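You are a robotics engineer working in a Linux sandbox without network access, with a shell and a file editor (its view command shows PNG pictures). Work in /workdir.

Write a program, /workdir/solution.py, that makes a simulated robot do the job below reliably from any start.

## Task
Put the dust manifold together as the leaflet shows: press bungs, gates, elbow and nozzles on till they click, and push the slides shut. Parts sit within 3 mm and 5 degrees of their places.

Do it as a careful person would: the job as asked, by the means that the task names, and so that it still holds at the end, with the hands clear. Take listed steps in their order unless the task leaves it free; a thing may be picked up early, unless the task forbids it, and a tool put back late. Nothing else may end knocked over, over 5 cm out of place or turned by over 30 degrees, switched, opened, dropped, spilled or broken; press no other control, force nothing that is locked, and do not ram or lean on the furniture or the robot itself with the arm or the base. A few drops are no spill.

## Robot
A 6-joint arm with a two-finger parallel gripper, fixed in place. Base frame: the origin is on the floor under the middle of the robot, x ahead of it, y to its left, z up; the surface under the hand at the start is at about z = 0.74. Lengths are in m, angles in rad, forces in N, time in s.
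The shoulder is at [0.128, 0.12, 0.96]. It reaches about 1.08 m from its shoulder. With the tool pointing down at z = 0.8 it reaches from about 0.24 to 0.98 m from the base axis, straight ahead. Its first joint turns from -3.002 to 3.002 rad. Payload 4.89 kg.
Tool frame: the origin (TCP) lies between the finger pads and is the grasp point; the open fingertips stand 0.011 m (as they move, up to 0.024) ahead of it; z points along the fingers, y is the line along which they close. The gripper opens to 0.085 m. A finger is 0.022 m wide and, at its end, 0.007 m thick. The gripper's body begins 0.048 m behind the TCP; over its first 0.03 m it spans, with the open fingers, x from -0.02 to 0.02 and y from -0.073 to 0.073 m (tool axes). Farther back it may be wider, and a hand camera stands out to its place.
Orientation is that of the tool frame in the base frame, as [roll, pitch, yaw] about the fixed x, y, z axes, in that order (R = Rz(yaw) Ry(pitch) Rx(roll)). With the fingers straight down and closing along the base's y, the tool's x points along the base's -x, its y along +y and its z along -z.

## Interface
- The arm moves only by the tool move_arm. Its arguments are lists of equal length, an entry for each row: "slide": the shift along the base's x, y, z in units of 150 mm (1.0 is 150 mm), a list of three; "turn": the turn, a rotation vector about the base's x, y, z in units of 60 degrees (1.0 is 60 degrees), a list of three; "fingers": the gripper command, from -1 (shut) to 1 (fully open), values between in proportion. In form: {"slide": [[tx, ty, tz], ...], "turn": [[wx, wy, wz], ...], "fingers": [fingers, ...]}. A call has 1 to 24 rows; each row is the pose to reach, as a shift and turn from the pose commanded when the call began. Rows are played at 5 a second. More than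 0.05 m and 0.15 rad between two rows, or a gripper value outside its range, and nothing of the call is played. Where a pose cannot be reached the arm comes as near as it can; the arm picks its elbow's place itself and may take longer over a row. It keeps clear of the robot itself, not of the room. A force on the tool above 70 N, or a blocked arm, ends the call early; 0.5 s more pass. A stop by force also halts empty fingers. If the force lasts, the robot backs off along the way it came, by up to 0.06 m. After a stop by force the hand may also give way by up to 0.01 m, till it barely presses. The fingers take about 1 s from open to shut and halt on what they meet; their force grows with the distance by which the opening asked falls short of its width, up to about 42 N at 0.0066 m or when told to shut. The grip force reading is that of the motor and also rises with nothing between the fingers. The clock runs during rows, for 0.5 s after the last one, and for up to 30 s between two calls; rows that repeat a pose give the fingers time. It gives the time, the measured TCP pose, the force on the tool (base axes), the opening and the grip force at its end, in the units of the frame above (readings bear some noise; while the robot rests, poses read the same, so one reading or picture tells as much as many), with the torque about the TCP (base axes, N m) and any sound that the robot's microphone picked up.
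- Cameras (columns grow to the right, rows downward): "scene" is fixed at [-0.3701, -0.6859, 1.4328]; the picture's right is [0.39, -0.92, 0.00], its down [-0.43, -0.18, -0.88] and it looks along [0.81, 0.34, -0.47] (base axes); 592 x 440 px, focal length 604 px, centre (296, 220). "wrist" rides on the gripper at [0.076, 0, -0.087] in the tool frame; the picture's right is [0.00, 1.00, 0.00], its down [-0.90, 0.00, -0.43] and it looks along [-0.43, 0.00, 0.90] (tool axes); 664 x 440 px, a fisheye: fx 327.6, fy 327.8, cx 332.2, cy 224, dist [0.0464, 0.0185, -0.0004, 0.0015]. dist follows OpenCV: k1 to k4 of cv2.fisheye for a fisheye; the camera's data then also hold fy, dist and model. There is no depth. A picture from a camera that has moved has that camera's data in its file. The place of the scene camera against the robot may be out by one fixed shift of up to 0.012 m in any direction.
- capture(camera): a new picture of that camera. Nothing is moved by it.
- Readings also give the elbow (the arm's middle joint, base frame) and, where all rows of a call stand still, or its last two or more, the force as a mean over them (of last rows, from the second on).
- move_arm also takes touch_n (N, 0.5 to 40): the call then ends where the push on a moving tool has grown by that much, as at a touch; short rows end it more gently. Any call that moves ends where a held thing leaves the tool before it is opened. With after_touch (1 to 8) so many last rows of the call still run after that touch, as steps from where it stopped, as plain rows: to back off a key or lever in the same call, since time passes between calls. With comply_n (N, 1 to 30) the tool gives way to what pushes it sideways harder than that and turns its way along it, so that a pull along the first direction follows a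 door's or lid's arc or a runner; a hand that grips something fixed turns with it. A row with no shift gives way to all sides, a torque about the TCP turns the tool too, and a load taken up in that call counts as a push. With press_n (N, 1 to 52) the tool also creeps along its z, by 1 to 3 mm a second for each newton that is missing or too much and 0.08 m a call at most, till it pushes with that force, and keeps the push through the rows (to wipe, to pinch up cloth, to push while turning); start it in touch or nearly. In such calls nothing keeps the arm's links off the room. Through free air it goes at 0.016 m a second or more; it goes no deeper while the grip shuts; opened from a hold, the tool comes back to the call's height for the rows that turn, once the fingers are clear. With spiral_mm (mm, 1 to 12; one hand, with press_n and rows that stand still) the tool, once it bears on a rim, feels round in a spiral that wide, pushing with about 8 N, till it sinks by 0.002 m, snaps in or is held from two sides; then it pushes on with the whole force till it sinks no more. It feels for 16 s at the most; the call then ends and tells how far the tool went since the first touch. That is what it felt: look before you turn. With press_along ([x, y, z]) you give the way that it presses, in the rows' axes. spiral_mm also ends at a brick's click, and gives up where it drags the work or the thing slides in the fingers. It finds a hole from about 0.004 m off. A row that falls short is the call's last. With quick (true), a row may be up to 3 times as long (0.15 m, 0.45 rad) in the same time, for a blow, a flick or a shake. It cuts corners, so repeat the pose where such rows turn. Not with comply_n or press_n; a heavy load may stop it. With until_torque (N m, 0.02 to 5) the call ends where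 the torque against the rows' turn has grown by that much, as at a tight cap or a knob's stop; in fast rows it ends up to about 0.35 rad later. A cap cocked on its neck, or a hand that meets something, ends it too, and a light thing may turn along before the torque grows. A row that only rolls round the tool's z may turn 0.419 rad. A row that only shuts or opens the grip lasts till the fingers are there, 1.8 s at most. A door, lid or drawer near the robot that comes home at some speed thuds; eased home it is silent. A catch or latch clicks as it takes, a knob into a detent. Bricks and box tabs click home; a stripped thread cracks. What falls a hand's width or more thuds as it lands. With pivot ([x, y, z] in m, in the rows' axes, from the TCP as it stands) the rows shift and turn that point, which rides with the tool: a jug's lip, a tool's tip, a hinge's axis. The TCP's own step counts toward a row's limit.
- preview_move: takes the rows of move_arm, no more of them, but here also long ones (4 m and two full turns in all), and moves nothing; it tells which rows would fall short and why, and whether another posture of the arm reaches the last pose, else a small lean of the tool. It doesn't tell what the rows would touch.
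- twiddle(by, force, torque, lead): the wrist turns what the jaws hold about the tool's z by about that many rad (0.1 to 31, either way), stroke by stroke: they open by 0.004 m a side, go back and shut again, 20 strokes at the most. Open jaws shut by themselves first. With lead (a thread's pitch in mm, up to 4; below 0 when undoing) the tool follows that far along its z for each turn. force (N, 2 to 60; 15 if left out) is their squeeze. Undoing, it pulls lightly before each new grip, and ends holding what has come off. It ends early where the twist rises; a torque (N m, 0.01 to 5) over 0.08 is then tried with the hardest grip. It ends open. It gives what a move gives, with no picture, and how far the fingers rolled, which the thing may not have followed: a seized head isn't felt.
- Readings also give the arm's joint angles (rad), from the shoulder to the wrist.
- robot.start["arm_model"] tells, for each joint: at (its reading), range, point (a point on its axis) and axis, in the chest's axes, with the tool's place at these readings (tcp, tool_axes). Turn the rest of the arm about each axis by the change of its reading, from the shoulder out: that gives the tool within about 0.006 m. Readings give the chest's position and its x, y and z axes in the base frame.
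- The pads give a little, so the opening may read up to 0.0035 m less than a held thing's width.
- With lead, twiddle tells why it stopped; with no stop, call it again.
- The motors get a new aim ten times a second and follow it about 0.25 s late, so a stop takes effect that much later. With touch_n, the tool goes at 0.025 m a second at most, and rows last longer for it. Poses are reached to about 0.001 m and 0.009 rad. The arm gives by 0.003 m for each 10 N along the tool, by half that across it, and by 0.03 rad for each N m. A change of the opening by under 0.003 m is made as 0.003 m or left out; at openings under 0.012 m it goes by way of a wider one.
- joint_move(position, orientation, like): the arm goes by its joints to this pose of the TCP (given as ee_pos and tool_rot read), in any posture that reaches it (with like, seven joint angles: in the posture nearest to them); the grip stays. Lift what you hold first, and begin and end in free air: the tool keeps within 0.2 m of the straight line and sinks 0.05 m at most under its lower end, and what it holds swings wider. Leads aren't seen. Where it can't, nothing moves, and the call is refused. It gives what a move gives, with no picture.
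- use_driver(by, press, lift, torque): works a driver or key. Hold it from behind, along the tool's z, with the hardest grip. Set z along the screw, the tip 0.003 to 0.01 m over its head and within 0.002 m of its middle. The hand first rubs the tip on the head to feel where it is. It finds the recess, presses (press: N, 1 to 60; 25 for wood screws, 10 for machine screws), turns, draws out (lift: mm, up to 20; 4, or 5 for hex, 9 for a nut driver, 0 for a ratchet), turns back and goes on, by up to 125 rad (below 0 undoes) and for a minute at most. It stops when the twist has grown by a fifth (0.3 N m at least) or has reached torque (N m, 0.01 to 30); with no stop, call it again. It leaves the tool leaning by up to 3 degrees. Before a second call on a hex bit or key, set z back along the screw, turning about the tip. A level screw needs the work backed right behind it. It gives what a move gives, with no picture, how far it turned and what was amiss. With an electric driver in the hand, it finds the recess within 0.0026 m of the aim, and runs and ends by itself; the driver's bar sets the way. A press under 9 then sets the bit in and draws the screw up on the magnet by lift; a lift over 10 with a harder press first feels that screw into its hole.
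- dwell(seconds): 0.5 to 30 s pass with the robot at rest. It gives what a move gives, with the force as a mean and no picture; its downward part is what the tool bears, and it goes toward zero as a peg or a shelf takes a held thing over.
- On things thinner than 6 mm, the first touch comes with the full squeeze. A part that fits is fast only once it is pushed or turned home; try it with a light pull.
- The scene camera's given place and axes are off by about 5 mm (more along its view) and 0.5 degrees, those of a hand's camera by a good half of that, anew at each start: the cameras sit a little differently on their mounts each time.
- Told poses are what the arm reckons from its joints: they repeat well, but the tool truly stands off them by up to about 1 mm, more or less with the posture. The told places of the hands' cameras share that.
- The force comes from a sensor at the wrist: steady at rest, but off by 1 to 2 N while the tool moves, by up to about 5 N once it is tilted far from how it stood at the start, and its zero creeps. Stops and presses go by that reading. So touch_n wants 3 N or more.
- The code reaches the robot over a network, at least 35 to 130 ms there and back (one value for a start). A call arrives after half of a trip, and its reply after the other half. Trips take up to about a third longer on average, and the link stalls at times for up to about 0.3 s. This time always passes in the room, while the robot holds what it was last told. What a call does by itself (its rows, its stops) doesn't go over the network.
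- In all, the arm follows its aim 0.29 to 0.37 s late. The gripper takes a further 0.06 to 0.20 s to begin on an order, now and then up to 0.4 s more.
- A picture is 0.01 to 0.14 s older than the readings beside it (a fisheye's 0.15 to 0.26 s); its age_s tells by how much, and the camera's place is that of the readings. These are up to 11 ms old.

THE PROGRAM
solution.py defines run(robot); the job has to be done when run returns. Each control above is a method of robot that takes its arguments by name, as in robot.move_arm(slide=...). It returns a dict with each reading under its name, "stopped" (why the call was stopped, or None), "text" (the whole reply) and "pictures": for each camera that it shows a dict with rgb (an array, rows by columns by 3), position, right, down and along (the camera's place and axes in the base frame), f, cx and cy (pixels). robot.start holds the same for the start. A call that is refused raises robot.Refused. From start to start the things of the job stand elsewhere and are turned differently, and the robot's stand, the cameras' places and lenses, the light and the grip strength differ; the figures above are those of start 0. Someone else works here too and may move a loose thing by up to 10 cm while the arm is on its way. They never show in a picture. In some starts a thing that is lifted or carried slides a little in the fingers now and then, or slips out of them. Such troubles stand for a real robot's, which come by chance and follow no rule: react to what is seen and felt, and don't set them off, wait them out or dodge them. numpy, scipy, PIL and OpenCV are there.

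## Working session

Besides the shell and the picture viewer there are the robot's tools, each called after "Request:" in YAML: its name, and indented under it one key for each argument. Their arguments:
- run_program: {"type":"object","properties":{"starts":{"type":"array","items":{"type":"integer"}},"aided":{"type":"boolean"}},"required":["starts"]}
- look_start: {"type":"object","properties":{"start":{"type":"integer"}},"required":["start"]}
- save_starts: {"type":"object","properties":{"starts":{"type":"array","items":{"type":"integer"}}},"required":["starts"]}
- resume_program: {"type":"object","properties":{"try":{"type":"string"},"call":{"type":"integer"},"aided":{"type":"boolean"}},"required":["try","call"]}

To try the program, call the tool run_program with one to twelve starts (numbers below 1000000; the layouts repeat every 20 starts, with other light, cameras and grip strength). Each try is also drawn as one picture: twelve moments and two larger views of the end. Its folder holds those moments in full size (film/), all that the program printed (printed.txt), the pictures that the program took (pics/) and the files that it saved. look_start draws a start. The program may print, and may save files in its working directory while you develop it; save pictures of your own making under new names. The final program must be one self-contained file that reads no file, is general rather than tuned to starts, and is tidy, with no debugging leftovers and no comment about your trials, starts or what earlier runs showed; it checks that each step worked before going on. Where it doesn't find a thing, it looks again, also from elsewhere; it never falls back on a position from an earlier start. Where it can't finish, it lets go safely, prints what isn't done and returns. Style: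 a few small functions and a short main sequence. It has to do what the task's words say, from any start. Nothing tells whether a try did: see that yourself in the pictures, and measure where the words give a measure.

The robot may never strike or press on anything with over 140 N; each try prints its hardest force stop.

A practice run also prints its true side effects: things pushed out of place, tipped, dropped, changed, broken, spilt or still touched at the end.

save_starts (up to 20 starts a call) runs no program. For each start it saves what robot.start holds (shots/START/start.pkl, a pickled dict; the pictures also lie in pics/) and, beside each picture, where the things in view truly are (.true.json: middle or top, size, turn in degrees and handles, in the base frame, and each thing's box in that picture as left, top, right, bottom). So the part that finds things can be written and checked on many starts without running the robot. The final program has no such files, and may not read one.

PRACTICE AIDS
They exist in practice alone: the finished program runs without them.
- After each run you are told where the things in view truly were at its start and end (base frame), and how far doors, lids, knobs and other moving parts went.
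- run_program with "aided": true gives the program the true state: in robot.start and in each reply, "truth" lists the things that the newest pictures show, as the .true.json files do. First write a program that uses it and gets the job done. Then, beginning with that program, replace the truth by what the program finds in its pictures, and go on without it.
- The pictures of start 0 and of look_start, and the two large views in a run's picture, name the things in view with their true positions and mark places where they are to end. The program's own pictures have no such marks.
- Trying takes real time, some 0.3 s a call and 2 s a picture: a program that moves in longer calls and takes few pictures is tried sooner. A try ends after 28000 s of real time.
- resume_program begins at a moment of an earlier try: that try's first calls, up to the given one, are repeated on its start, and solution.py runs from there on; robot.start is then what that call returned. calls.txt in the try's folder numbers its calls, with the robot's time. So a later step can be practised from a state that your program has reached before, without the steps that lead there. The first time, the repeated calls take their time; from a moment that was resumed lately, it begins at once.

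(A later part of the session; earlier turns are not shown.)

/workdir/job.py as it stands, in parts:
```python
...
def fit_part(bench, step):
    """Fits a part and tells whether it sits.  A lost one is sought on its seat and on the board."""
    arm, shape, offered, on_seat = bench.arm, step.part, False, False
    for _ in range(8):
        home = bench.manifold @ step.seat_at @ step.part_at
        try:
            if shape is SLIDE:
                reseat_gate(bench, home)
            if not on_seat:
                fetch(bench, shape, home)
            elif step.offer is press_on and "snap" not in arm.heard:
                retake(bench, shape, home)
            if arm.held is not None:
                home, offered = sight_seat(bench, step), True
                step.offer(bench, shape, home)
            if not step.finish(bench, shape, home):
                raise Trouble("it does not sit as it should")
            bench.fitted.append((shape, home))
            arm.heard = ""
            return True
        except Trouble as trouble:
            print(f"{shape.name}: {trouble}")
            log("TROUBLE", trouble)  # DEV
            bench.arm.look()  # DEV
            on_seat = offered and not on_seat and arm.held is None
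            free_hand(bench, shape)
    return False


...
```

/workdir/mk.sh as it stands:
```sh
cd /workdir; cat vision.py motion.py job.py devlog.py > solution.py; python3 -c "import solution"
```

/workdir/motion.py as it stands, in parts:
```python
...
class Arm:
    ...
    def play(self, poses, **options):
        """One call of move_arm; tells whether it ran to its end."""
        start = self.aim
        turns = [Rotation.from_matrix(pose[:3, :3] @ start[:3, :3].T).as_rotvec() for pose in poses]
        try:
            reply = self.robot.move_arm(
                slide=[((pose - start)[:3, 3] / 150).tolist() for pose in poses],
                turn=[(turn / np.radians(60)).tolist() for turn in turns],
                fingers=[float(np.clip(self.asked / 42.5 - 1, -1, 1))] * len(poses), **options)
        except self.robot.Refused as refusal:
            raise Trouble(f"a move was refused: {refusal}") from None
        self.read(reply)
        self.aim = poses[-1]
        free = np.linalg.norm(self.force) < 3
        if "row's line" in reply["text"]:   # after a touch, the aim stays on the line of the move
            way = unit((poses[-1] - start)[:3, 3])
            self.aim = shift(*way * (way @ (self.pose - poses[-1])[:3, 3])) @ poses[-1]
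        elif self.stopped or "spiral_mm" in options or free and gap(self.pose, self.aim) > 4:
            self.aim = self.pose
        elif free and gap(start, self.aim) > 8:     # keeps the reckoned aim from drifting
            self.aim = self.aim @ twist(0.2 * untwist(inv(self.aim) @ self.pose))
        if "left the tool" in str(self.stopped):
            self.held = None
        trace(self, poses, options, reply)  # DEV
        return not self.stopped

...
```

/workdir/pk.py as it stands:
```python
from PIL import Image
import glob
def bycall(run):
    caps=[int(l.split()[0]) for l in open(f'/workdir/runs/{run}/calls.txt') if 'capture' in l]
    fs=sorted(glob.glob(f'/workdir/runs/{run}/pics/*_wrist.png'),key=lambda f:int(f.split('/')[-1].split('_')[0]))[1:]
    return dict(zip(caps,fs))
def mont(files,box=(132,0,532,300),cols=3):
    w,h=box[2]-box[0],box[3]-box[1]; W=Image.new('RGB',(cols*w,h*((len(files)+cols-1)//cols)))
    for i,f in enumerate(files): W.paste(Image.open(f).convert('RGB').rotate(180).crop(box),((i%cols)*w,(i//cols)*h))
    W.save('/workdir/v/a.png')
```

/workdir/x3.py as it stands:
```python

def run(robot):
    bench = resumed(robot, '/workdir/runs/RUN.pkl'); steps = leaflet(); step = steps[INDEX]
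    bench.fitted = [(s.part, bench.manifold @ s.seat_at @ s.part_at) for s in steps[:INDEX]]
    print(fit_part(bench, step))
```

View /workdir/v/a.png

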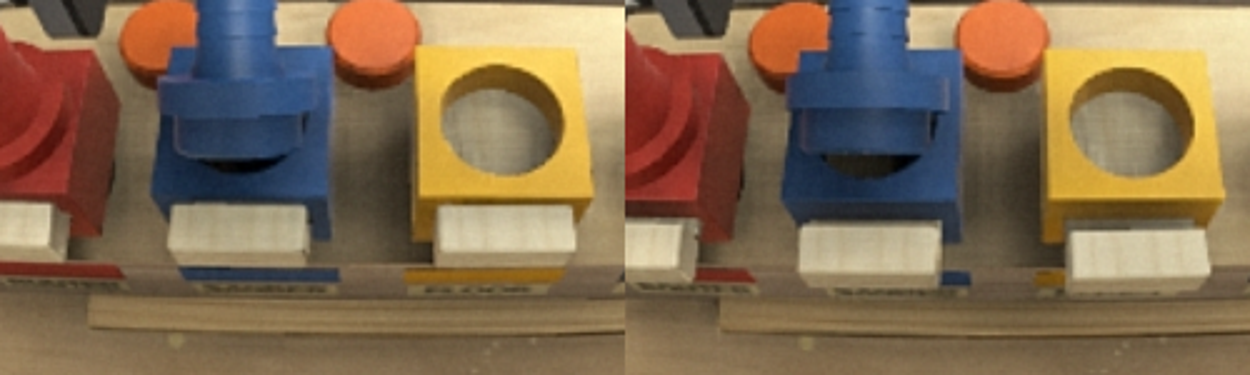

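```bash
cd /workdir; cat runs/029_start102/printed.txt | head; sed -n '70,90p' runs/029_start102/calls.txt; sh mk.sh; sed -i 's/offered, on_seat = bench.arm, step.part, False, False/offered, on_seat = bench.arm, step.part, True, True/' solution.py; sed 's/RUN/029_start102/; s/INDEX/2/' x3.py >> solution.py; python3 -c "
from pk import *
b=bycall('029_start102'); ks=sorted(b); print([k for k in ks if 55<k<110]); mont([b[k] for k in ks if 68<k<95][:6],box=(132,70,532,370))"
```

```text
ring: the arm stopped in row 3: the held thing left the tool; the commanded pose is now the measured one
ring: it does not sit as it should
ring: it does not sit as it should
ring: the arm stopped in row 5: the held thing left the tool; the commanded pose is now the measured one
ring: it does not sit as it should
ring: it is nowhere to be seen
ring: it is nowhere to be seen
ring: it is nowhere to be seen
ring: it is nowhere to be seen
ring: it is nowhere to be seen
70 125.2 s capture
71 126.8 s move_arm
72 128.5 s move_arm
73 130.5 s move_arm
74 131.9 s move_arm
75 133.4 s move_arm
76 135.1 s move_arm
77 137.4 s move_arm
78 137.6 s capture
79 139.2 s move_arm
80 140.9 s move_arm
81 141.9 s move_arm
82 142.8 s move_arm
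83 145.2 s move_arm
84 145.3 s capture
85 147.9 s move_arm
86 148.0 s capture
87 150.6 s move_arm
88 150.7 s capture
89 154.0 s move_arm
90 154.1 s capture
[65, 67, 70, 78, 84, 86, 88, 90, 93, 101, 104]
```

View /workdir/v/a.png

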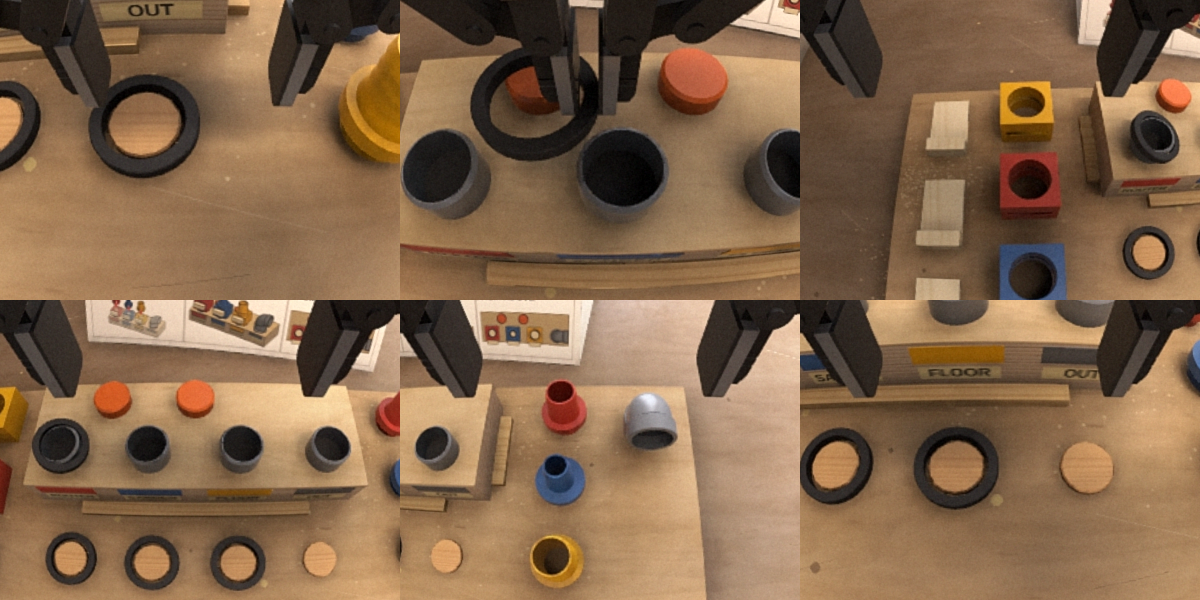

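Request:
resume_program:
  try: "029_start102"
  call: 82

```text
start 102: the program ran to its end; ended at 177 s after 20 calls; force stops 0; side effects: none; picture: runs/034_start102/film.png
truly, at the start (base frame, m): sealing ring middle [0.824, -0.123, 0.763], turned -135.0 degrees; sealing ring middle [0.765, -0.183, 0.763], turned -135.0 degrees; sealing ring middle [0.706, -0.242, 0.763], turned -135.0 degrees; sealing ring middle [0.646, -0.301, 0.763], turned -135.0 degrees; gate slide middle [1.081, -0.084, 0.768], turned -135.0 degrees; gate slide middle [1.007, -0.01, 0.768], turned -135.0 degrees; gate slide middle [0.932, 0.065, 0.768], turned -135.0 degrees; red gate middle [0.958, -0.089, 0.779], turned -135.0 degrees; red hose nozzle middle [0.675, -0.499, 0.789], turned -135.0 degrees; blue gate middle [0.894, -0.025, 0.779], turned -135.0 degrees; blue hose nozzle middle [0.619, -0.442, 0.789], turned -135.0 degrees; yellow gate middle [1.022, -0.152, 0.779], turned -135.0 degrees; yellow hose nozzle middle [0.562, -0.385, 0.789], turned -135.0 degrees; pipe elbow middle [0.599, -0.55, 0.797], turned 135.0 degrees; bung middle [0.53, -0.481, 0.772], turned -135.0 degrees; bung middle [0.477, -0.428, 0.772], turned -135.0 degrees
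truly, at the end (base frame, m): sealing ring middle [0.824, -0.123, 0.763], turned -135.0 degrees; sealing ring middle [0.765, -0.183, 0.763], turned -135.0 degrees; sealing ring middle [0.706, -0.242, 0.763], turned -135.0 degrees; sealing ring middle [0.893, -0.191, 0.813], turned -142.0 degrees; gate slide middle [1.081, -0.084, 0.768], turned -135.0 degrees; gate slide middle [1.007, -0.01, 0.768], turned -135.0 degrees; gate slide middle [0.932, 0.064, 0.768], turned -135.0 degrees; red gate middle [0.958, -0.089, 0.779], turned -135.0 degrees; red hose nozzle middle [0.675, -0.499, 0.789], turned -135.0 degrees; blue gate middle [0.895, -0.025, 0.779], turned -135.0 degrees; blue hose nozzle middle [0.619, -0.442, 0.789], turned -135.0 degrees; yellow gate middle [1.022, -0.152, 0.779], turned -135.0 degrees; yellow hose nozzle middle [0.562, -0.386, 0.789], turned -135.0 degrees; pipe elbow middle [0.599, -0.55, 0.797], turned 135.0 degrees; bung middle [0.844, -0.321, 0.811], turned -135.0 degrees; bung middle [0.903, -0.261, 0.811], turned -135.0 degrees
True
```

```bash
cd /workdir; sed -i 's/ or "spiral_mm" in options or free/ or free/' motion.py; sh mk.sh; grep -c spiral solution.py
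```

```text
1
```

Request:
run_program:
  starts: [54,56,57,58,59,60,62,66,69,71,75,84]

```text
start 54: the program ran to its end; ended at 768 s after 453 calls; force stops 0; side effects: none; picture: runs/035_start54/film.png
truly, at the start (base frame, m): sealing ring middle [0.824, -0.053, 0.763], turned -135.0 degrees; sealing ring middle [0.765, -0.112, 0.763], turned -135.0 degrees; sealing ring middle [0.706, -0.171, 0.763], turned -135.0 degrees; sealing ring middle [0.646, -0.231, 0.763], turned -135.0 degrees; gate slide middle [1.081, -0.013, 0.768], turned -135.0 degrees; gate slide middle [1.007, 0.061, 0.768], turned -135.0 degrees; gate slide middle [0.932, 0.135, 0.768], turned -135.0 degrees; red gate middle [0.958, -0.018, 0.779], turned -135.0 degrees; red hose nozzle middle [0.675, -0.428, 0.789], turned -135.0 degrees; blue gate middle [0.894, 0.046, 0.779], turned -135.0 degrees; blue hose nozzle middle [0.619, -0.371, 0.789], turned -135.0 degrees; yellow gate middle [1.022, -0.082, 0.779], turned -135.0 degrees; yellow hose nozzle middle [0.562, -0.315, 0.789], turned -135.0 degrees; pipe elbow middle [0.599, -0.479, 0.797], turned 135.0 degrees; bung middle [0.53, -0.41, 0.772], turned -135.0 degrees; bung middle [0.477, -0.357, 0.772], turned -135.0 degrees
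truly, at the end (base frame, m): sealing ring middle [0.715, -0.299, 0.813], turned -129.0 degrees; sealing ring middle [0.775, -0.24, 0.813], turned -131.0 degrees; sealing ring middle [0.893, -0.121, 0.813], turned -135.0 degrees; gate slide middle [0.77, -0.235, 0.844], turned -135.0 degrees; gate slide middle [0.829, -0.176, 0.844], turned -135.0 degrees; gate slide middle [0.888, -0.117, 0.844], turned -135.0 degrees; red gate middle [0.893, -0.121, 0.838], turned -135.0 degrees; red hose nozzle middle [0.893, -0.121, 0.874], turned -135.0 degrees; blue gate middle [0.834, -0.18, 0.838], turned -135.0 degrees; blue hose nozzle middle [0.834, -0.18, 0.874], turned -135.0 degrees; yellow gate middle [0.774, -0.24, 0.838], turned -135.0 degrees; yellow hose nozzle middle [0.774, -0.24, 0.874], turned -136.0 degrees; pipe elbow middle [0.709, -0.304, 0.855], turned -135.0 degrees; bung middle [0.844, -0.25, 0.811], turned -135.0 degrees; bung middle [0.904, -0.191, 0.811], turned -135.0 degrees; manifold box middle [0.821, -0.227, 0.795], turned -135.0 degrees
slide: the arm stopped in row 7: the held thing left the tool; the commanded pose is now the measured one
The manifold is put together.

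start 56: the program ran to its end; ended at 708 s after 414 calls; force stops 0; side effects: none; picture: runs/035_start56/film.png
truly, at the start (base frame, m): sealing ring middle [0.648, -0.088, 0.763], turned -135.0 degrees; sealing ring middle [0.588, -0.147, 0.763], turned -135.0 degrees; sealing ring middle [0.529, -0.207, 0.763], turned -135.0 degrees; sealing ring middle [0.469, -0.266, 0.763], turned -135.0 degrees; gate slide middle [0.904, -0.049, 0.768], turned -135.0 degrees; gate slide middle [0.83, 0.026, 0.768], turned -135.0 degrees; gate slide middle [0.756, 0.1, 0.768], turned -135.0 degrees; red gate middle [0.781, -0.053, 0.779], turned -135.0 degrees; red hose nozzle middle [0.498, -0.463, 0.789], turned -135.0 degrees; blue gate middle [0.718, 0.01, 0.779], turned -135.0 degrees; blue hose nozzle middle [0.442, -0.407, 0.789], turned -135.0 degrees; yellow gate middle [0.845, -0.117, 0.779], turned -135.0 degrees; yellow hose nozzle middle [0.385, -0.35, 0.789], turned -135.0 degrees; pipe elbow middle [0.422, -0.514, 0.797], turned 135.0 degrees; bung middle [0.353, -0.446, 0.772], turned -135.0 degrees; bung middle [0.3, -0.393, 0.772], turned -135.0 degrees
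truly, at the end (base frame, m): sealing ring middle [0.537, -0.335, 0.813], turned -139.0 degrees; sealing ring middle [0.597, -0.275, 0.813], turned -140.0 degrees; sealing ring middle [0.716, -0.157, 0.813], turned -135.0 degrees; gate slide middle [0.593, -0.271, 0.844], turned -135.0 degrees; gate slide middle [0.652, -0.212, 0.844], turned -135.0 degrees; gate slide middle [0.711, -0.152, 0.844], turned -135.0 degrees; red gate middle [0.716, -0.157, 0.838], turned -135.0 degrees; red hose nozzle middle [0.716, -0.157, 0.874], turned -135.0 degrees; blue gate middle [0.657, -0.216, 0.838], turned -135.0 degrees; blue hose nozzle middle [0.657, -0.216, 0.874], turned -135.0 degrees; yellow gate middle [0.597, -0.275, 0.838], turned -135.0 degrees; yellow hose nozzle middle [0.597, -0.275, 0.874], turned -134.0 degrees; pipe elbow middle [0.532, -0.34, 0.855], turned -135.0 degrees; bung middle [0.667, -0.286, 0.811], turned -135.0 degrees; bung middle [0.727, -0.227, 0.811], turned -135.0 degrees; manifold box middle [0.644, -0.263, 0.795], turned -135.0 degrees
The manifold is put together.

start 57: the program ran to its end; ended at 760 s after 462 calls; force stops 0; side effects: none; picture: runs/035_start57/film.png
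truly, at the start (base frame, m): sealing ring middle [0.648, -0.088, 0.763], turned -135.0 degrees; sealing ring middle [0.588, -0.147, 0.763], turned -135.0 degrees; sealing ring middle [0.529, -0.206, 0.763], turned -135.0 degrees; sealing ring middle [0.47, -0.266, 0.763], turned -135.0 degrees; gate slide middle [0.904, -0.048, 0.768], turned -135.0 degrees; gate slide middle [0.83, 0.026, 0.768], turned -135.0 degrees; gate slide middle [0.756, 0.1, 0.768], turned -135.0 degrees; red gate middle [0.781, -0.053, 0.779], turned -135.0 degrees; red hose nozzle middle [0.499, -0.463, 0.789], turned -135.0 degrees; blue gate middle [0.718, 0.011, 0.779], turned -135.0 degrees; blue hose nozzle middle [0.442, -0.407, 0.789], turned -135.0 degrees; yellow gate middle [0.845, -0.117, 0.779], turned -135.0 degrees; yellow hose nozzle middle [0.385, -0.35, 0.789], turned -135.0 degrees; pipe elbow middle [0.422, -0.514, 0.797], turned 135.0 degrees; bung middle [0.354, -0.445, 0.772], turned -135.0 degrees; bung middle [0.301, -0.392, 0.772], turned -135.0 degrees
truly, at the end (base frame, m): sealing ring middle [0.538, -0.334, 0.813], turned -133.0 degrees; sealing ring middle [0.598, -0.274, 0.813], turned -129.0 degrees; sealing ring middle [0.657, -0.216, 0.813], turned -130.0 degrees; sealing ring middle [0.716, -0.156, 0.813], turned -133.0 degrees; gate slide middle [0.593, -0.27, 0.844], turned -135.0 degrees; gate slide middle [0.653, -0.211, 0.844], turned -135.0 degrees; gate slide middle [0.712, -0.151, 0.844], turned -135.0 degrees; red gate middle [0.717, -0.156, 0.838], turned -135.0 degrees; red hose nozzle middle [0.717, -0.156, 0.874], turned -129.0 degrees; blue gate middle [0.657, -0.215, 0.838], turned -135.0 degrees; blue hose nozzle middle [0.657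, -0.215, 0.874], turned -135.0 degrees; yellow gate middle [0.598, -0.275, 0.838], turned -135.0 degrees; yellow hose nozzle middle [0.598, -0.275, 0.874], turned -135.0 degrees; pipe elbow middle [0.533, -0.339, 0.855], turned -135.0 degrees; bung middle [0.668, -0.285, 0.811], turned -135.0 degrees; bung middle [0.727, -0.226, 0.811], turned -135.0 degrees
ring: the arm stopped in row 5: the held thing left the tool; the commanded pose is now the measured one
The manifold is put together.

start 58: the program ran to its end; ended at 730 s after 433 calls; force stops 0; side effects: none; picture: runs/035_start58/film.png
truly, at the start (base frame, m): sealing ring middle [0.789, -0.229, 0.763], turned -135.0 degrees; sealing ring middle [0.73, -0.288, 0.763], turned -135.0 degrees; sealing ring middle [0.67, -0.348, 0.763], turned -135.0 degrees; sealing ring middle [0.611, -0.407, 0.763], turned -135.0 degrees; gate slide middle [1.045, -0.19, 0.768], turned -135.0 degrees; gate slide middle [0.971, -0.116, 0.768], turned -135.0 degrees; gate slide middle [0.897, -0.041, 0.768], turned -135.0 degrees; red gate middle [0.923, -0.194, 0.779], turned -135.0 degrees; red hose nozzle middle [0.64, -0.605, 0.789], turned -135.0 degrees; blue gate middle [0.859, -0.131, 0.779], turned -135.0 degrees; blue hose nozzle middle [0.583, -0.548, 0.789], turned -135.0 degrees; yellow gate middle [0.986, -0.258, 0.779], turned -135.0 degrees; yellow hose nozzle middle [0.527, -0.491, 0.789], turned -135.0 degrees; pipe elbow middle [0.564, -0.656, 0.797], turned 135.0 degrees; bung middle [0.495, -0.587, 0.772], turned -135.0 degrees; bung middle [0.442, -0.534, 0.772], turned -135.0 degrees
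truly, at the end (base frame, m): sealing ring middle [0.678, -0.475, 0.813], turned -140.0 degrees; sealing ring middle [0.857, -0.299, 0.813], turned -137.0 degrees; gate slide middle [0.793, -0.353, 0.844], turned -135.0 degrees; gate slide middle [0.853, -0.294, 0.844], turned -135.0 degrees; gate slide middle [0.733, -0.412, 0.844], turned -136.0 degrees; red gate middle [0.857, -0.298, 0.838], turned -135.0 degrees; red hose nozzle middle [0.857, -0.298, 0.874], turned -136.0 degrees; blue gate middle [0.798, -0.357, 0.838], turned -135.0 degrees; blue hose nozzle middle [0.798, -0.357, 0.874], turned -135.0 degrees; yellow gate middle [0.738, -0.416, 0.838], turned -136.0 degrees; yellow hose nozzle middle [0.738, -0.416, 0.874], turned -136.0 degrees; pipe elbow middle [0.673, -0.481, 0.855], turned -135.0 degrees; bung middle [0.808, -0.427, 0.811], turned -135.0 degrees; bung middle [0.868, -0.368, 0.811], turned -135.0 degrees; manifold box middle [0.785, -0.404, 0.795], turned -135.0 degrees; dust manifold kit board middle [0.735, -0.354, 0.754], turned -135.0 degrees
The manifold is put together.

start 59: the program ran to its end; ended at 695 s after 422 calls; force stops 0; side effects: none; picture: runs/035_start59/film.png
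truly, at the start (base frame, m): sealing ring middle [0.683, -0.123, 0.763], turned -135.0 degrees; sealing ring middle [0.624, -0.182, 0.763], turned -135.0 degrees; sealing ring middle [0.564, -0.242, 0.763], turned -135.0 degrees; sealing ring middle [0.505, -0.301, 0.763], turned -135.0 degrees; gate slide middle [0.939, -0.084, 0.768], turned -135.0 degrees; gate slide middle [0.865, -0.01, 0.768], turned -135.0 degrees; gate slide middle [0.791, 0.065, 0.768], turned -135.0 degrees; red gate middle [0.817, -0.088, 0.779], turned -135.0 degrees; red hose nozzle middle [0.534, -0.499, 0.789], turned -135.0 degrees; blue gate middle [0.753, -0.025, 0.779], turned -135.0 degrees; blue hose nozzle middle [0.477, -0.442, 0.789], turned -135.0 degrees; yellow gate middle [0.88, -0.152, 0.779], turned -135.0 degrees; yellow hose nozzle middle [0.421, -0.385, 0.789], turned -135.0 degrees; pipe elbow middle [0.458, -0.55, 0.797], turned 135.0 degrees; bung middle [0.389, -0.481, 0.772], turned -135.0 degrees; bung middle [0.336, -0.428, 0.772], turned -135.0 degrees
truly, at the end (base frame, m): sealing ring middle [0.574, -0.368, 0.813], turned -147.0 degrees; sealing ring middle [0.633, -0.309, 0.813], turned -139.0 degrees; sealing ring middle [0.752, -0.191, 0.813], turned -135.0 degrees; gate slide middle [0.629, -0.305, 0.844], turned -135.0 degrees; gate slide middle [0.688, -0.246, 0.844], turned -135.0 degrees; gate slide middle [0.748, -0.186, 0.844], turned -135.0 degrees; red gate middle [0.752, -0.191, 0.838], turned -135.0 degrees; red hose nozzle middle [0.752, -0.191, 0.874], turned -135.0 degrees; blue gate middle [0.693, -0.25, 0.838], turned -135.0 degrees; blue hose nozzle middle [0.693, -0.25, 0.874], turned -135.0 degrees; yellow gate middle [0.633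, -0.309, 0.838], turned -135.0 degrees; yellow hose nozzle middle [0.633, -0.309, 0.874], turned -135.0 degrees; pipe elbow middle [0.568, -0.374, 0.855], turned -135.0 degrees; bung middle [0.703, -0.32, 0.811], turned -135.0 degrees; bung middle [0.763, -0.261, 0.811], turned -135.0 degrees; manifold box middle [0.68, -0.297, 0.795], turned -135.0 degrees
yellow gate: it has moved
The manifold is put together.

start 60: the program ran to its end; ended at 668 s after 408 calls; force stops 0; side effects: none; picture: runs/035_start60/film.png
truly, at the start (base frame, m): sealing ring middle [0.718, -0.158, 0.763], turned -135.0 degrees; sealing ring middle [0.659, -0.218, 0.763], turned -135.0 degrees; sealing ring middle [0.6, -0.277, 0.763], turned -135.0 degrees; sealing ring middle [0.54, -0.337, 0.763], turned -135.0 degrees; gate slide middle [0.975, -0.119, 0.768], turned -135.0 degrees; gate slide middle [0.901, -0.045, 0.768], turned -135.0 degrees; gate slide middle [0.826, 0.029, 0.768], turned -135.0 degrees; red gate middle [0.852, -0.124, 0.779], turned -135.0 degrees; red hose nozzle middle [0.569, -0.534, 0.789], turned -135.0 degrees; blue gate middle [0.788, -0.06, 0.779], turned -135.0 degrees; blue hose nozzle middle [0.513, -0.477, 0.789], turned -135.0 degrees; yellow gate middle [0.916, -0.187, 0.779], turned -135.0 degrees; yellow hose nozzle middle [0.456, -0.421, 0.789], turned -135.0 degrees; pipe elbow middle [0.493, -0.585, 0.797], turned 135.0 degrees; bung middle [0.424, -0.516, 0.772], turned -135.0 degrees; bung middle [0.371, -0.463, 0.772], turned -135.0 degrees
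truly, at the end (base frame, m): sealing ring middle [0.609, -0.406, 0.813], turned -139.0 degrees; sealing ring middle [0.668, -0.346, 0.813], turned -138.0 degrees; sealing ring middle [0.787, -0.228, 0.813], turned -139.0 degrees; gate slide middle [0.664, -0.341, 0.844], turned -135.0 degrees; gate slide middle [0.723, -0.282, 0.844], turned -135.0 degrees; gate slide middle [0.782, -0.222, 0.844], turned -135.0 degrees; red gate middle [0.787, -0.227, 0.838], turned -135.0 degrees; red hose nozzle middle [0.787, -0.227, 0.874], turned -135.0 degrees; blue gate middle [0.728, -0.286, 0.838], turned -135.0 degrees; blue hose nozzle middle [0.728, -0.286, 0.874], turned -135.0 degrees; yellow gate middle [0.668, -0.346, 0.838], turned -135.0 degrees; yellow hose nozzle middle [0.668, -0.346, 0.874], turned -135.0 degrees; pipe elbow middle [0.603, -0.411, 0.855], turned -135.0 degrees; bung middle [0.738, -0.356, 0.811], turned -135.0 degrees; bung middle [0.798, -0.297, 0.811], turned -135.0 degrees; manifold box middle [0.715, -0.333, 0.795], turned -135.0 degrees
The manifold is put together.

start 62: the program ran to its end; ended at 834 s after 477 calls; force stops 0; side effects: none; picture: runs/035_start62/film.png
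truly, at the start (base frame, m): sealing ring middle [0.824, -0.123, 0.763], turned -135.0 degrees; sealing ring middle [0.765, -0.182, 0.763], turned -135.0 degrees; sealing ring middle [0.706, -0.242, 0.763], turned -135.0 degrees; sealing ring middle [0.646, -0.301, 0.763], turned -135.0 degrees; gate slide middle [1.081, -0.084, 0.768], turned -135.0 degrees; gate slide middle [1.007, -0.01, 0.768], turned -135.0 degrees; gate slide middle [0.932, 0.065, 0.768], turned -135.0 degrees; red gate middle [0.958, -0.088, 0.779], turned -135.0 degrees; red hose nozzle middle [0.675, -0.499, 0.789], turned -135.0 degrees; blue gate middle [0.894, -0.025, 0.779], turned -135.0 degrees; blue hose nozzle middle [0.619, -0.442, 0.789], turned -135.0 degrees; yellow gate middle [1.022, -0.152, 0.779], turned -135.0 degrees; yellow hose nozzle middle [0.562, -0.385, 0.789], turned -135.0 degrees; pipe elbow middle [0.599, -0.55, 0.797], turned 135.0 degrees; bung middle [0.53, -0.481, 0.772], turned -135.0 degrees; bung middle [0.477, -0.428, 0.772], turned -135.0 degrees
truly, at the end (base frame, m): sealing ring middle [0.714, -0.369, 0.813], turned -137.0 degrees; sealing ring middle [0.774, -0.311, 0.813], turned -138.0 degrees; sealing ring middle [0.834, -0.251, 0.813], turned -140.0 degrees; sealing ring middle [0.893, -0.192, 0.813], turned -139.0 degrees; gate slide middle [0.77, -0.306, 0.844], turned -135.0 degrees; gate slide middle [0.829, -0.247, 0.844], turned -135.0 degrees; gate slide middle [0.888, -0.187, 0.844], turned -135.0 degrees; red gate middle [0.893, -0.192, 0.838], turned -135.0 degrees; red hose nozzle middle [0.893, -0.192, 0.874], turned -135.0 degrees; blue gate middle [0.834, -0.251, 0.838], turned -135.0 degrees; blue hose nozzle middle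 [0.834, -0.251, 0.874], turned -135.0 degrees; yellow gate middle [0.774, -0.311, 0.838], turned -135.0 degrees; yellow hose nozzle middle [0.774, -0.311, 0.874], turned -135.0 degrees; pipe elbow middle [0.709, -0.375, 0.855], turned -135.0 degrees; bung middle [0.844, -0.321, 0.811], turned -135.0 degrees; bung middle [0.904, -0.262, 0.811], turned -135.0 degrees
red nozzle: it has moved
The manifold is put together.

start 66: the program ran to its end; ended at 853 s after 508 calls; force stops 0; side effects: none; picture: runs/035_start66/film.png
truly, at the start (base frame, m): sealing ring middle [0.86, -0.158, 0.763], turned -135.0 degrees; sealing ring middle [0.8, -0.218, 0.763], turned -135.0 degrees; sealing ring middle [0.741, -0.277, 0.763], turned -135.0 degrees; sealing ring middle [0.682, -0.337, 0.763], turned -135.0 degrees; gate slide middle [1.116, -0.119, 0.768], turned -135.0 degrees; gate slide middle [1.042, -0.045, 0.768], turned -135.0 degrees; gate slide middle [0.968, 0.029, 0.768], turned -135.0 degrees; red gate middle [0.993, -0.124, 0.779], turned -135.0 degrees; red hose nozzle middle [0.711, -0.534, 0.789], turned -135.0 degrees; blue gate middle [0.93, -0.06, 0.779], turned -135.0 degrees; blue hose nozzle middle [0.654, -0.477, 0.789], turned -135.0 degrees; yellow gate middle [1.057, -0.187, 0.779], turned -135.0 degrees; yellow hose nozzle middle [0.598, -0.421, 0.789], turned -135.0 degrees; pipe elbow middle [0.634, -0.585, 0.797], turned 135.0 degrees; bung middle [0.566, -0.516, 0.772], turned -135.0 degrees; bung middle [0.513, -0.463, 0.772], turned -135.0 degrees
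truly, at the end (base frame, m): sealing ring middle [0.75, -0.405, 0.813], turned -138.0 degrees; sealing ring middle [0.81, -0.346, 0.813], turned -131.0 degrees; sealing ring middle [0.928, -0.227, 0.813], turned -137.0 degrees; gate slide middle [0.805, -0.341, 0.844], turned -135.0 degrees; gate slide middle [0.864, -0.281, 0.844], turned -135.0 degrees; gate slide middle [0.924, -0.222, 0.843], turned -135.0 degrees; red gate middle [0.929, -0.227, 0.837], turned -135.0 degrees; red hose nozzle middle [0.929, -0.227, 0.874], turned -135.0 degrees; blue gate middle [0.869, -0.287, 0.838], turned -135.0 degrees; blue hose nozzle middle [0.869, -0.287, 0.874], turned -135.0 degrees; yellow gate middle [0.81, -0.346, 0.838], turned -135.0 degrees; yellow hose nozzle middle [0.81, -0.346, 0.874], turned -135.0 degrees; pipe elbow middle [0.745, -0.411, 0.855], turned -135.0 degrees; bung middle [0.88, -0.357, 0.811], turned -135.0 degrees; bung middle [0.939, -0.297, 0.811], turned -135.0 degrees; manifold box middle [0.856, -0.333, 0.795], turned -135.0 degrees
slide: it has moved
The manifold is put together.

start 69: the program ran to its end; ended at 867 s after 610 calls; force stops 0; side effects: none; picture: runs/035_start69/film.png
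truly, at the start (base frame, m): sealing ring middle [0.824, -0.052, 0.763], turned -135.0 degrees; sealing ring middle [0.765, -0.112, 0.763], turned -135.0 degrees; sealing ring middle [0.706, -0.171, 0.763], turned -135.0 degrees; sealing ring middle [0.646, -0.231, 0.763], turned -135.0 degrees; gate slide middle [1.081, -0.013, 0.768], turned -135.0 degrees; gate slide middle [1.007, 0.061, 0.768], turned -135.0 degrees; gate slide middle [0.932, 0.135, 0.768], turned -135.0 degrees; red gate middle [0.958, -0.018, 0.779], turned -135.0 degrees; red hose nozzle middle [0.675, -0.428, 0.789], turned -135.0 degrees; blue gate middle [0.894, 0.046, 0.779], turned -135.0 degrees; blue hose nozzle middle [0.619, -0.371, 0.789], turned -135.0 degrees; yellow gate middle [1.022, -0.081, 0.779], turned -135.0 degrees; yellow hose nozzle middle [0.562, -0.315, 0.789], turned -135.0 degrees; pipe elbow middle [0.599, -0.479, 0.797], turned 135.0 degrees; bung middle [0.53, -0.41, 0.772], turned -135.0 degrees; bung middle [0.477, -0.357, 0.772], turned -135.0 degrees
truly, at the end (base frame, m): sealing ring middle [0.773, -0.149, 0.771], turned -134.0 degrees; sealing ring middle [0.774, -0.239, 0.813], turned -141.0 degrees; sealing ring middle [0.833, -0.18, 0.813], turned -139.0 degrees; sealing ring middle [0.893, -0.122, 0.813], turned -136.0 degrees; gate slide middle [1.081, -0.013, 0.768], turned -135.0 degrees; gate slide middle [1.007, 0.061, 0.768], turned -135.0 degrees; gate slide middle [0.932, 0.135, 0.768], turned -135.0 degrees; red gate middle [0.958, -0.018, 0.779], turned -135.0 degrees; red hose nozzle middle [0.675, -0.428, 0.789], turned -135.0 degrees; blue gate middle [0.895, 0.046, 0.779], turned -135.0 degrees; blue hose nozzle middle [0.619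, -0.371, 0.789], turned -135.0 degrees; yellow gate middle [1.022, -0.081, 0.779], turned -135.0 degrees; yellow hose nozzle middle [0.562, -0.315, 0.789], turned -135.0 degrees; pipe elbow middle [0.599, -0.479, 0.797], turned 135.0 degrees; bung middle [0.844, -0.25, 0.811], turned -135.0 degrees; bung middle [0.903, -0.191, 0.811], turned -135.0 degrees
ring: the arm stopped in row 6: the held thing left the tool; the commanded pose is now the measured one
ring: it is not where it was seen
ring: it is not where it was seen
ring: it is not where it was seen
ring: it is not where it was seen
ring: it is not where it was seen
ring: it is not where it was seen
ring: it is not where it was seen
Not fitted: ring, red gate, blue gate, yellow gate, elbow, slide, slide, slide, red nozzle, blue nozzle, yellow nozzle

start 71: the program ran to its end; ended at 761 s after 457 calls; force stops 0; side effects: none; picture: runs/035_start71/film.png
truly, at the start (base frame, m): sealing ring middle [0.789, -0.158, 0.763], turned -135.0 degrees; sealing ring middle [0.73, -0.218, 0.763], turned -135.0 degrees; sealing ring middle [0.67, -0.277, 0.763], turned -135.0 degrees; sealing ring middle [0.611, -0.337, 0.763], turned -135.0 degrees; gate slide middle [1.045, -0.119, 0.768], turned -135.0 degrees; gate slide middle [0.971, -0.045, 0.768], turned -135.0 degrees; gate slide middle [0.897, 0.029, 0.768], turned -135.0 degrees; red gate middle [0.923, -0.124, 0.779], turned -135.0 degrees; red hose nozzle middle [0.64, -0.534, 0.789], turned -135.0 degrees; blue gate middle [0.859, -0.06, 0.779], turned -135.0 degrees; blue hose nozzle middle [0.583, -0.477, 0.789], turned -135.0 degrees; yellow gate middle [0.986, -0.187, 0.779], turned -135.0 degrees; yellow hose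 nozzle middle [0.527, -0.421, 0.789], turned -135.0 degrees; pipe elbow middle [0.564, -0.585, 0.797], turned 135.0 degrees; bung middle [0.495, -0.516, 0.772], turned -135.0 degrees; bung middle [0.442, -0.463, 0.772], turned -135.0 degrees
truly, at the end (base frame, m): sealing ring middle [0.679, -0.405, 0.813], turned -134.0 degrees; sealing ring middle [0.739, -0.346, 0.813], turned -146.0 degrees; sealing ring middle [0.857, -0.227, 0.813], turned -135.0 degrees; gate slide middle [0.734, -0.341, 0.844], turned -135.0 degrees; gate slide middle [0.794, -0.282, 0.844], turned -135.0 degrees; gate slide middle [0.853, -0.223, 0.844], turned -135.0 degrees; red gate middle [0.858, -0.227, 0.838], turned -135.0 degrees; red hose nozzle middle [0.858, -0.227, 0.874], turned -135.0 degrees; blue gate middle [0.798, -0.286, 0.838], turned -135.0 degrees; blue hose nozzle middle [0.798, -0.286, 0.874], turned -135.0 degrees; yellow gate middle [0.739, -0.346, 0.838], turned -135.0 degrees; yellow hose nozzle middle [0.739, -0.346, 0.874], turned -135.0 degrees; pipe elbow middle [0.674, -0.41, 0.855], turned -135.0 degrees; bung middle [0.809, -0.356, 0.811], turned -135.0 degrees; bung middle [0.868, -0.297, 0.811], turned -135.0 degrees; manifold box middle [0.785, -0.333, 0.795], turned -135.0 degrees
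ring: the arm stopped in row 5: the held thing left the tool; the commanded pose is now the measured one
slide: the arm stopped in row 6: the held thing left the tool; the commanded pose is now the measured one
The manifold is put together.

start 75: the program ran to its end; ended at 782 s after 457 calls; force stops 0; side effects: none; picture: runs/035_start75/film.png
truly, at the start (base frame, m): sealing ring middle [0.86, -0.088, 0.763], turned -135.0 degrees; sealing ring middle [0.8, -0.147, 0.763], turned -135.0 degrees; sealing ring middle [0.741, -0.206, 0.763], turned -135.0 degrees; sealing ring middle [0.682, -0.266, 0.763], turned -135.0 degrees; gate slide middle [1.116, -0.048, 0.768], turned -135.0 degrees; gate slide middle [1.042, 0.026, 0.768], turned -135.0 degrees; gate slide middle [0.968, 0.1, 0.768], turned -135.0 degrees; red gate middle [0.993, -0.053, 0.779], turned -135.0 degrees; red hose nozzle middle [0.711, -0.463, 0.789], turned -135.0 degrees; blue gate middle [0.93, 0.011, 0.779], turned -135.0 degrees; blue hose nozzle middle [0.654, -0.407, 0.789], turned -135.0 degrees; yellow gate middle [1.057, -0.117, 0.779], turned -135.0 degrees; yellow hose nozzle middle [0.598, -0.35, 0.789], turned -135.0 degrees; pipe elbow middle [0.634, -0.514, 0.797], turned 135.0 degrees; bung middle [0.566, -0.445, 0.772], turned -135.0 degrees; bung middle [0.513, -0.392, 0.772], turned -135.0 degrees
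truly, at the end (base frame, m): sealing ring middle [0.75, -0.333, 0.813], turned -140.0 degrees; sealing ring middle [0.81, -0.274, 0.813], turned -145.0 degrees; sealing ring middle [0.87, -0.214, 0.813], turned -140.0 degrees; sealing ring middle [0.929, -0.156, 0.813], turned -139.0 degrees; gate slide middle [0.806, -0.269, 0.844], turned -135.0 degrees; gate slide middle [0.865, -0.21, 0.844], turned -135.0 degrees; gate slide middle [0.925, -0.151, 0.844], turned -135.0 degrees; red gate middle [0.929, -0.156, 0.838], turned -135.0 degrees; red hose nozzle middle [0.929, -0.156, 0.874], turned -135.0 degrees; blue gate middle [0.87, -0.215, 0.838], turned -135.0 degrees; blue hose nozzle middle [0.87, -0.215, 0.874], turned -136.0 degrees; yellow gate middle [0.81, -0.274, 0.838], turned -135.0 degrees; yellow hose nozzle middle [0.81, -0.274, 0.874], turned -135.0 degrees; pipe elbow middle [0.745, -0.339, 0.855], turned -135.0 degrees; bung middle [0.88, -0.285, 0.811], turned -135.0 degrees; bung middle [0.94, -0.226, 0.811], turned -136.0 degrees
The manifold is put together.

start 84: the program ran to its end; ended at 894 s after 561 calls; force stops 0; side effects: none; picture: runs/035_start84/film.png
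truly, at the start (base frame, m): sealing ring middle [0.86, -0.158, 0.763], turned -135.0 degrees; sealing ring middle [0.8, -0.218, 0.763], turned -135.0 degrees; sealing ring middle [0.741, -0.277, 0.763], turned -135.0 degrees; sealing ring middle [0.682, -0.337, 0.763], turned -135.0 degrees; gate slide middle [1.116, -0.119, 0.768], turned -135.0 degrees; gate slide middle [1.042, -0.045, 0.768], turned -135.0 degrees; gate slide middle [0.968, 0.029, 0.768], turned -135.0 degrees; red gate middle [0.993, -0.124, 0.779], turned -135.0 degrees; red hose nozzle middle [0.711, -0.534, 0.789], turned -135.0 degrees; blue gate middle [0.93, -0.06, 0.779], turned -135.0 degrees; blue hose nozzle middle [0.654, -0.477, 0.789], turned -135.0 degrees; yellow gate middle [1.057, -0.187, 0.779], turned -135.0 degrees; yellow hose nozzle middle [0.598, -0.421, 0.789], turned -135.0 degrees; pipe elbow middle [0.634, -0.585, 0.797], turned 135.0 degrees; bung middle [0.566, -0.516, 0.772], turned -135.0 degrees; bung middle [0.513, -0.463, 0.772], turned -135.0 degrees
truly, at the end (base frame, m): sealing ring middle [0.89, -0.292, 0.827], turned -91.0 degrees; sealing ring middle [0.88, -0.24, 0.819], turned -164.0 degrees; sealing ring middle [0.847, -0.322, 0.824], turned -169.0 degrees; sealing ring middle [0.928, -0.226, 0.813], turned -139.0 degrees; gate slide middle [1.116, -0.119, 0.768], turned -135.0 degrees; gate slide middle [1.042, -0.045, 0.768], turned -135.0 degrees; gate slide middle [0.968, 0.029, 0.768], turned -135.0 degrees; red gate middle [0.994, -0.124, 0.779], turned -135.0 degrees; red hose nozzle middle [0.711, -0.534, 0.789], turned -135.0 degrees; blue gate middle [0.93, -0.06, 0.779], turned -135.0 degrees; blue hose nozzle middle [0.654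, -0.477, 0.789], turned -135.0 degrees; yellow gate middle [1.057, -0.187, 0.779], turned -135.0 degrees; yellow hose nozzle middle [0.598, -0.421, 0.789], turned -135.0 degrees; pipe elbow middle [0.635, -0.585, 0.797], turned 135.0 degrees; bung middle [0.879, -0.356, 0.811], turned -119.0 degrees; bung middle [0.938, -0.296, 0.811], turned -126.0 degrees
bung: the arm stopped in row 5: the held thing left the tool; the commanded pose is now the measured one
ring: the arm stopped in row 3: the held thing left the tool; the commanded pose is now the measured one
ring: it does not sit as it should
ring: the arm stopped in row 1: the held thing left the tool; the commanded pose is now the measured one
ring: it does not sit as it should
ring: it does not sit as it should
ring: it does not sit as it should
ring: it is nowhere to be seen
ring: it does not sit as it should
Not fitted: ring, ring, ring, red gate, blue gate, yellow gate, elbow, slide, slide, slide, red nozzle, blue nozzle, yellow nozzle
```

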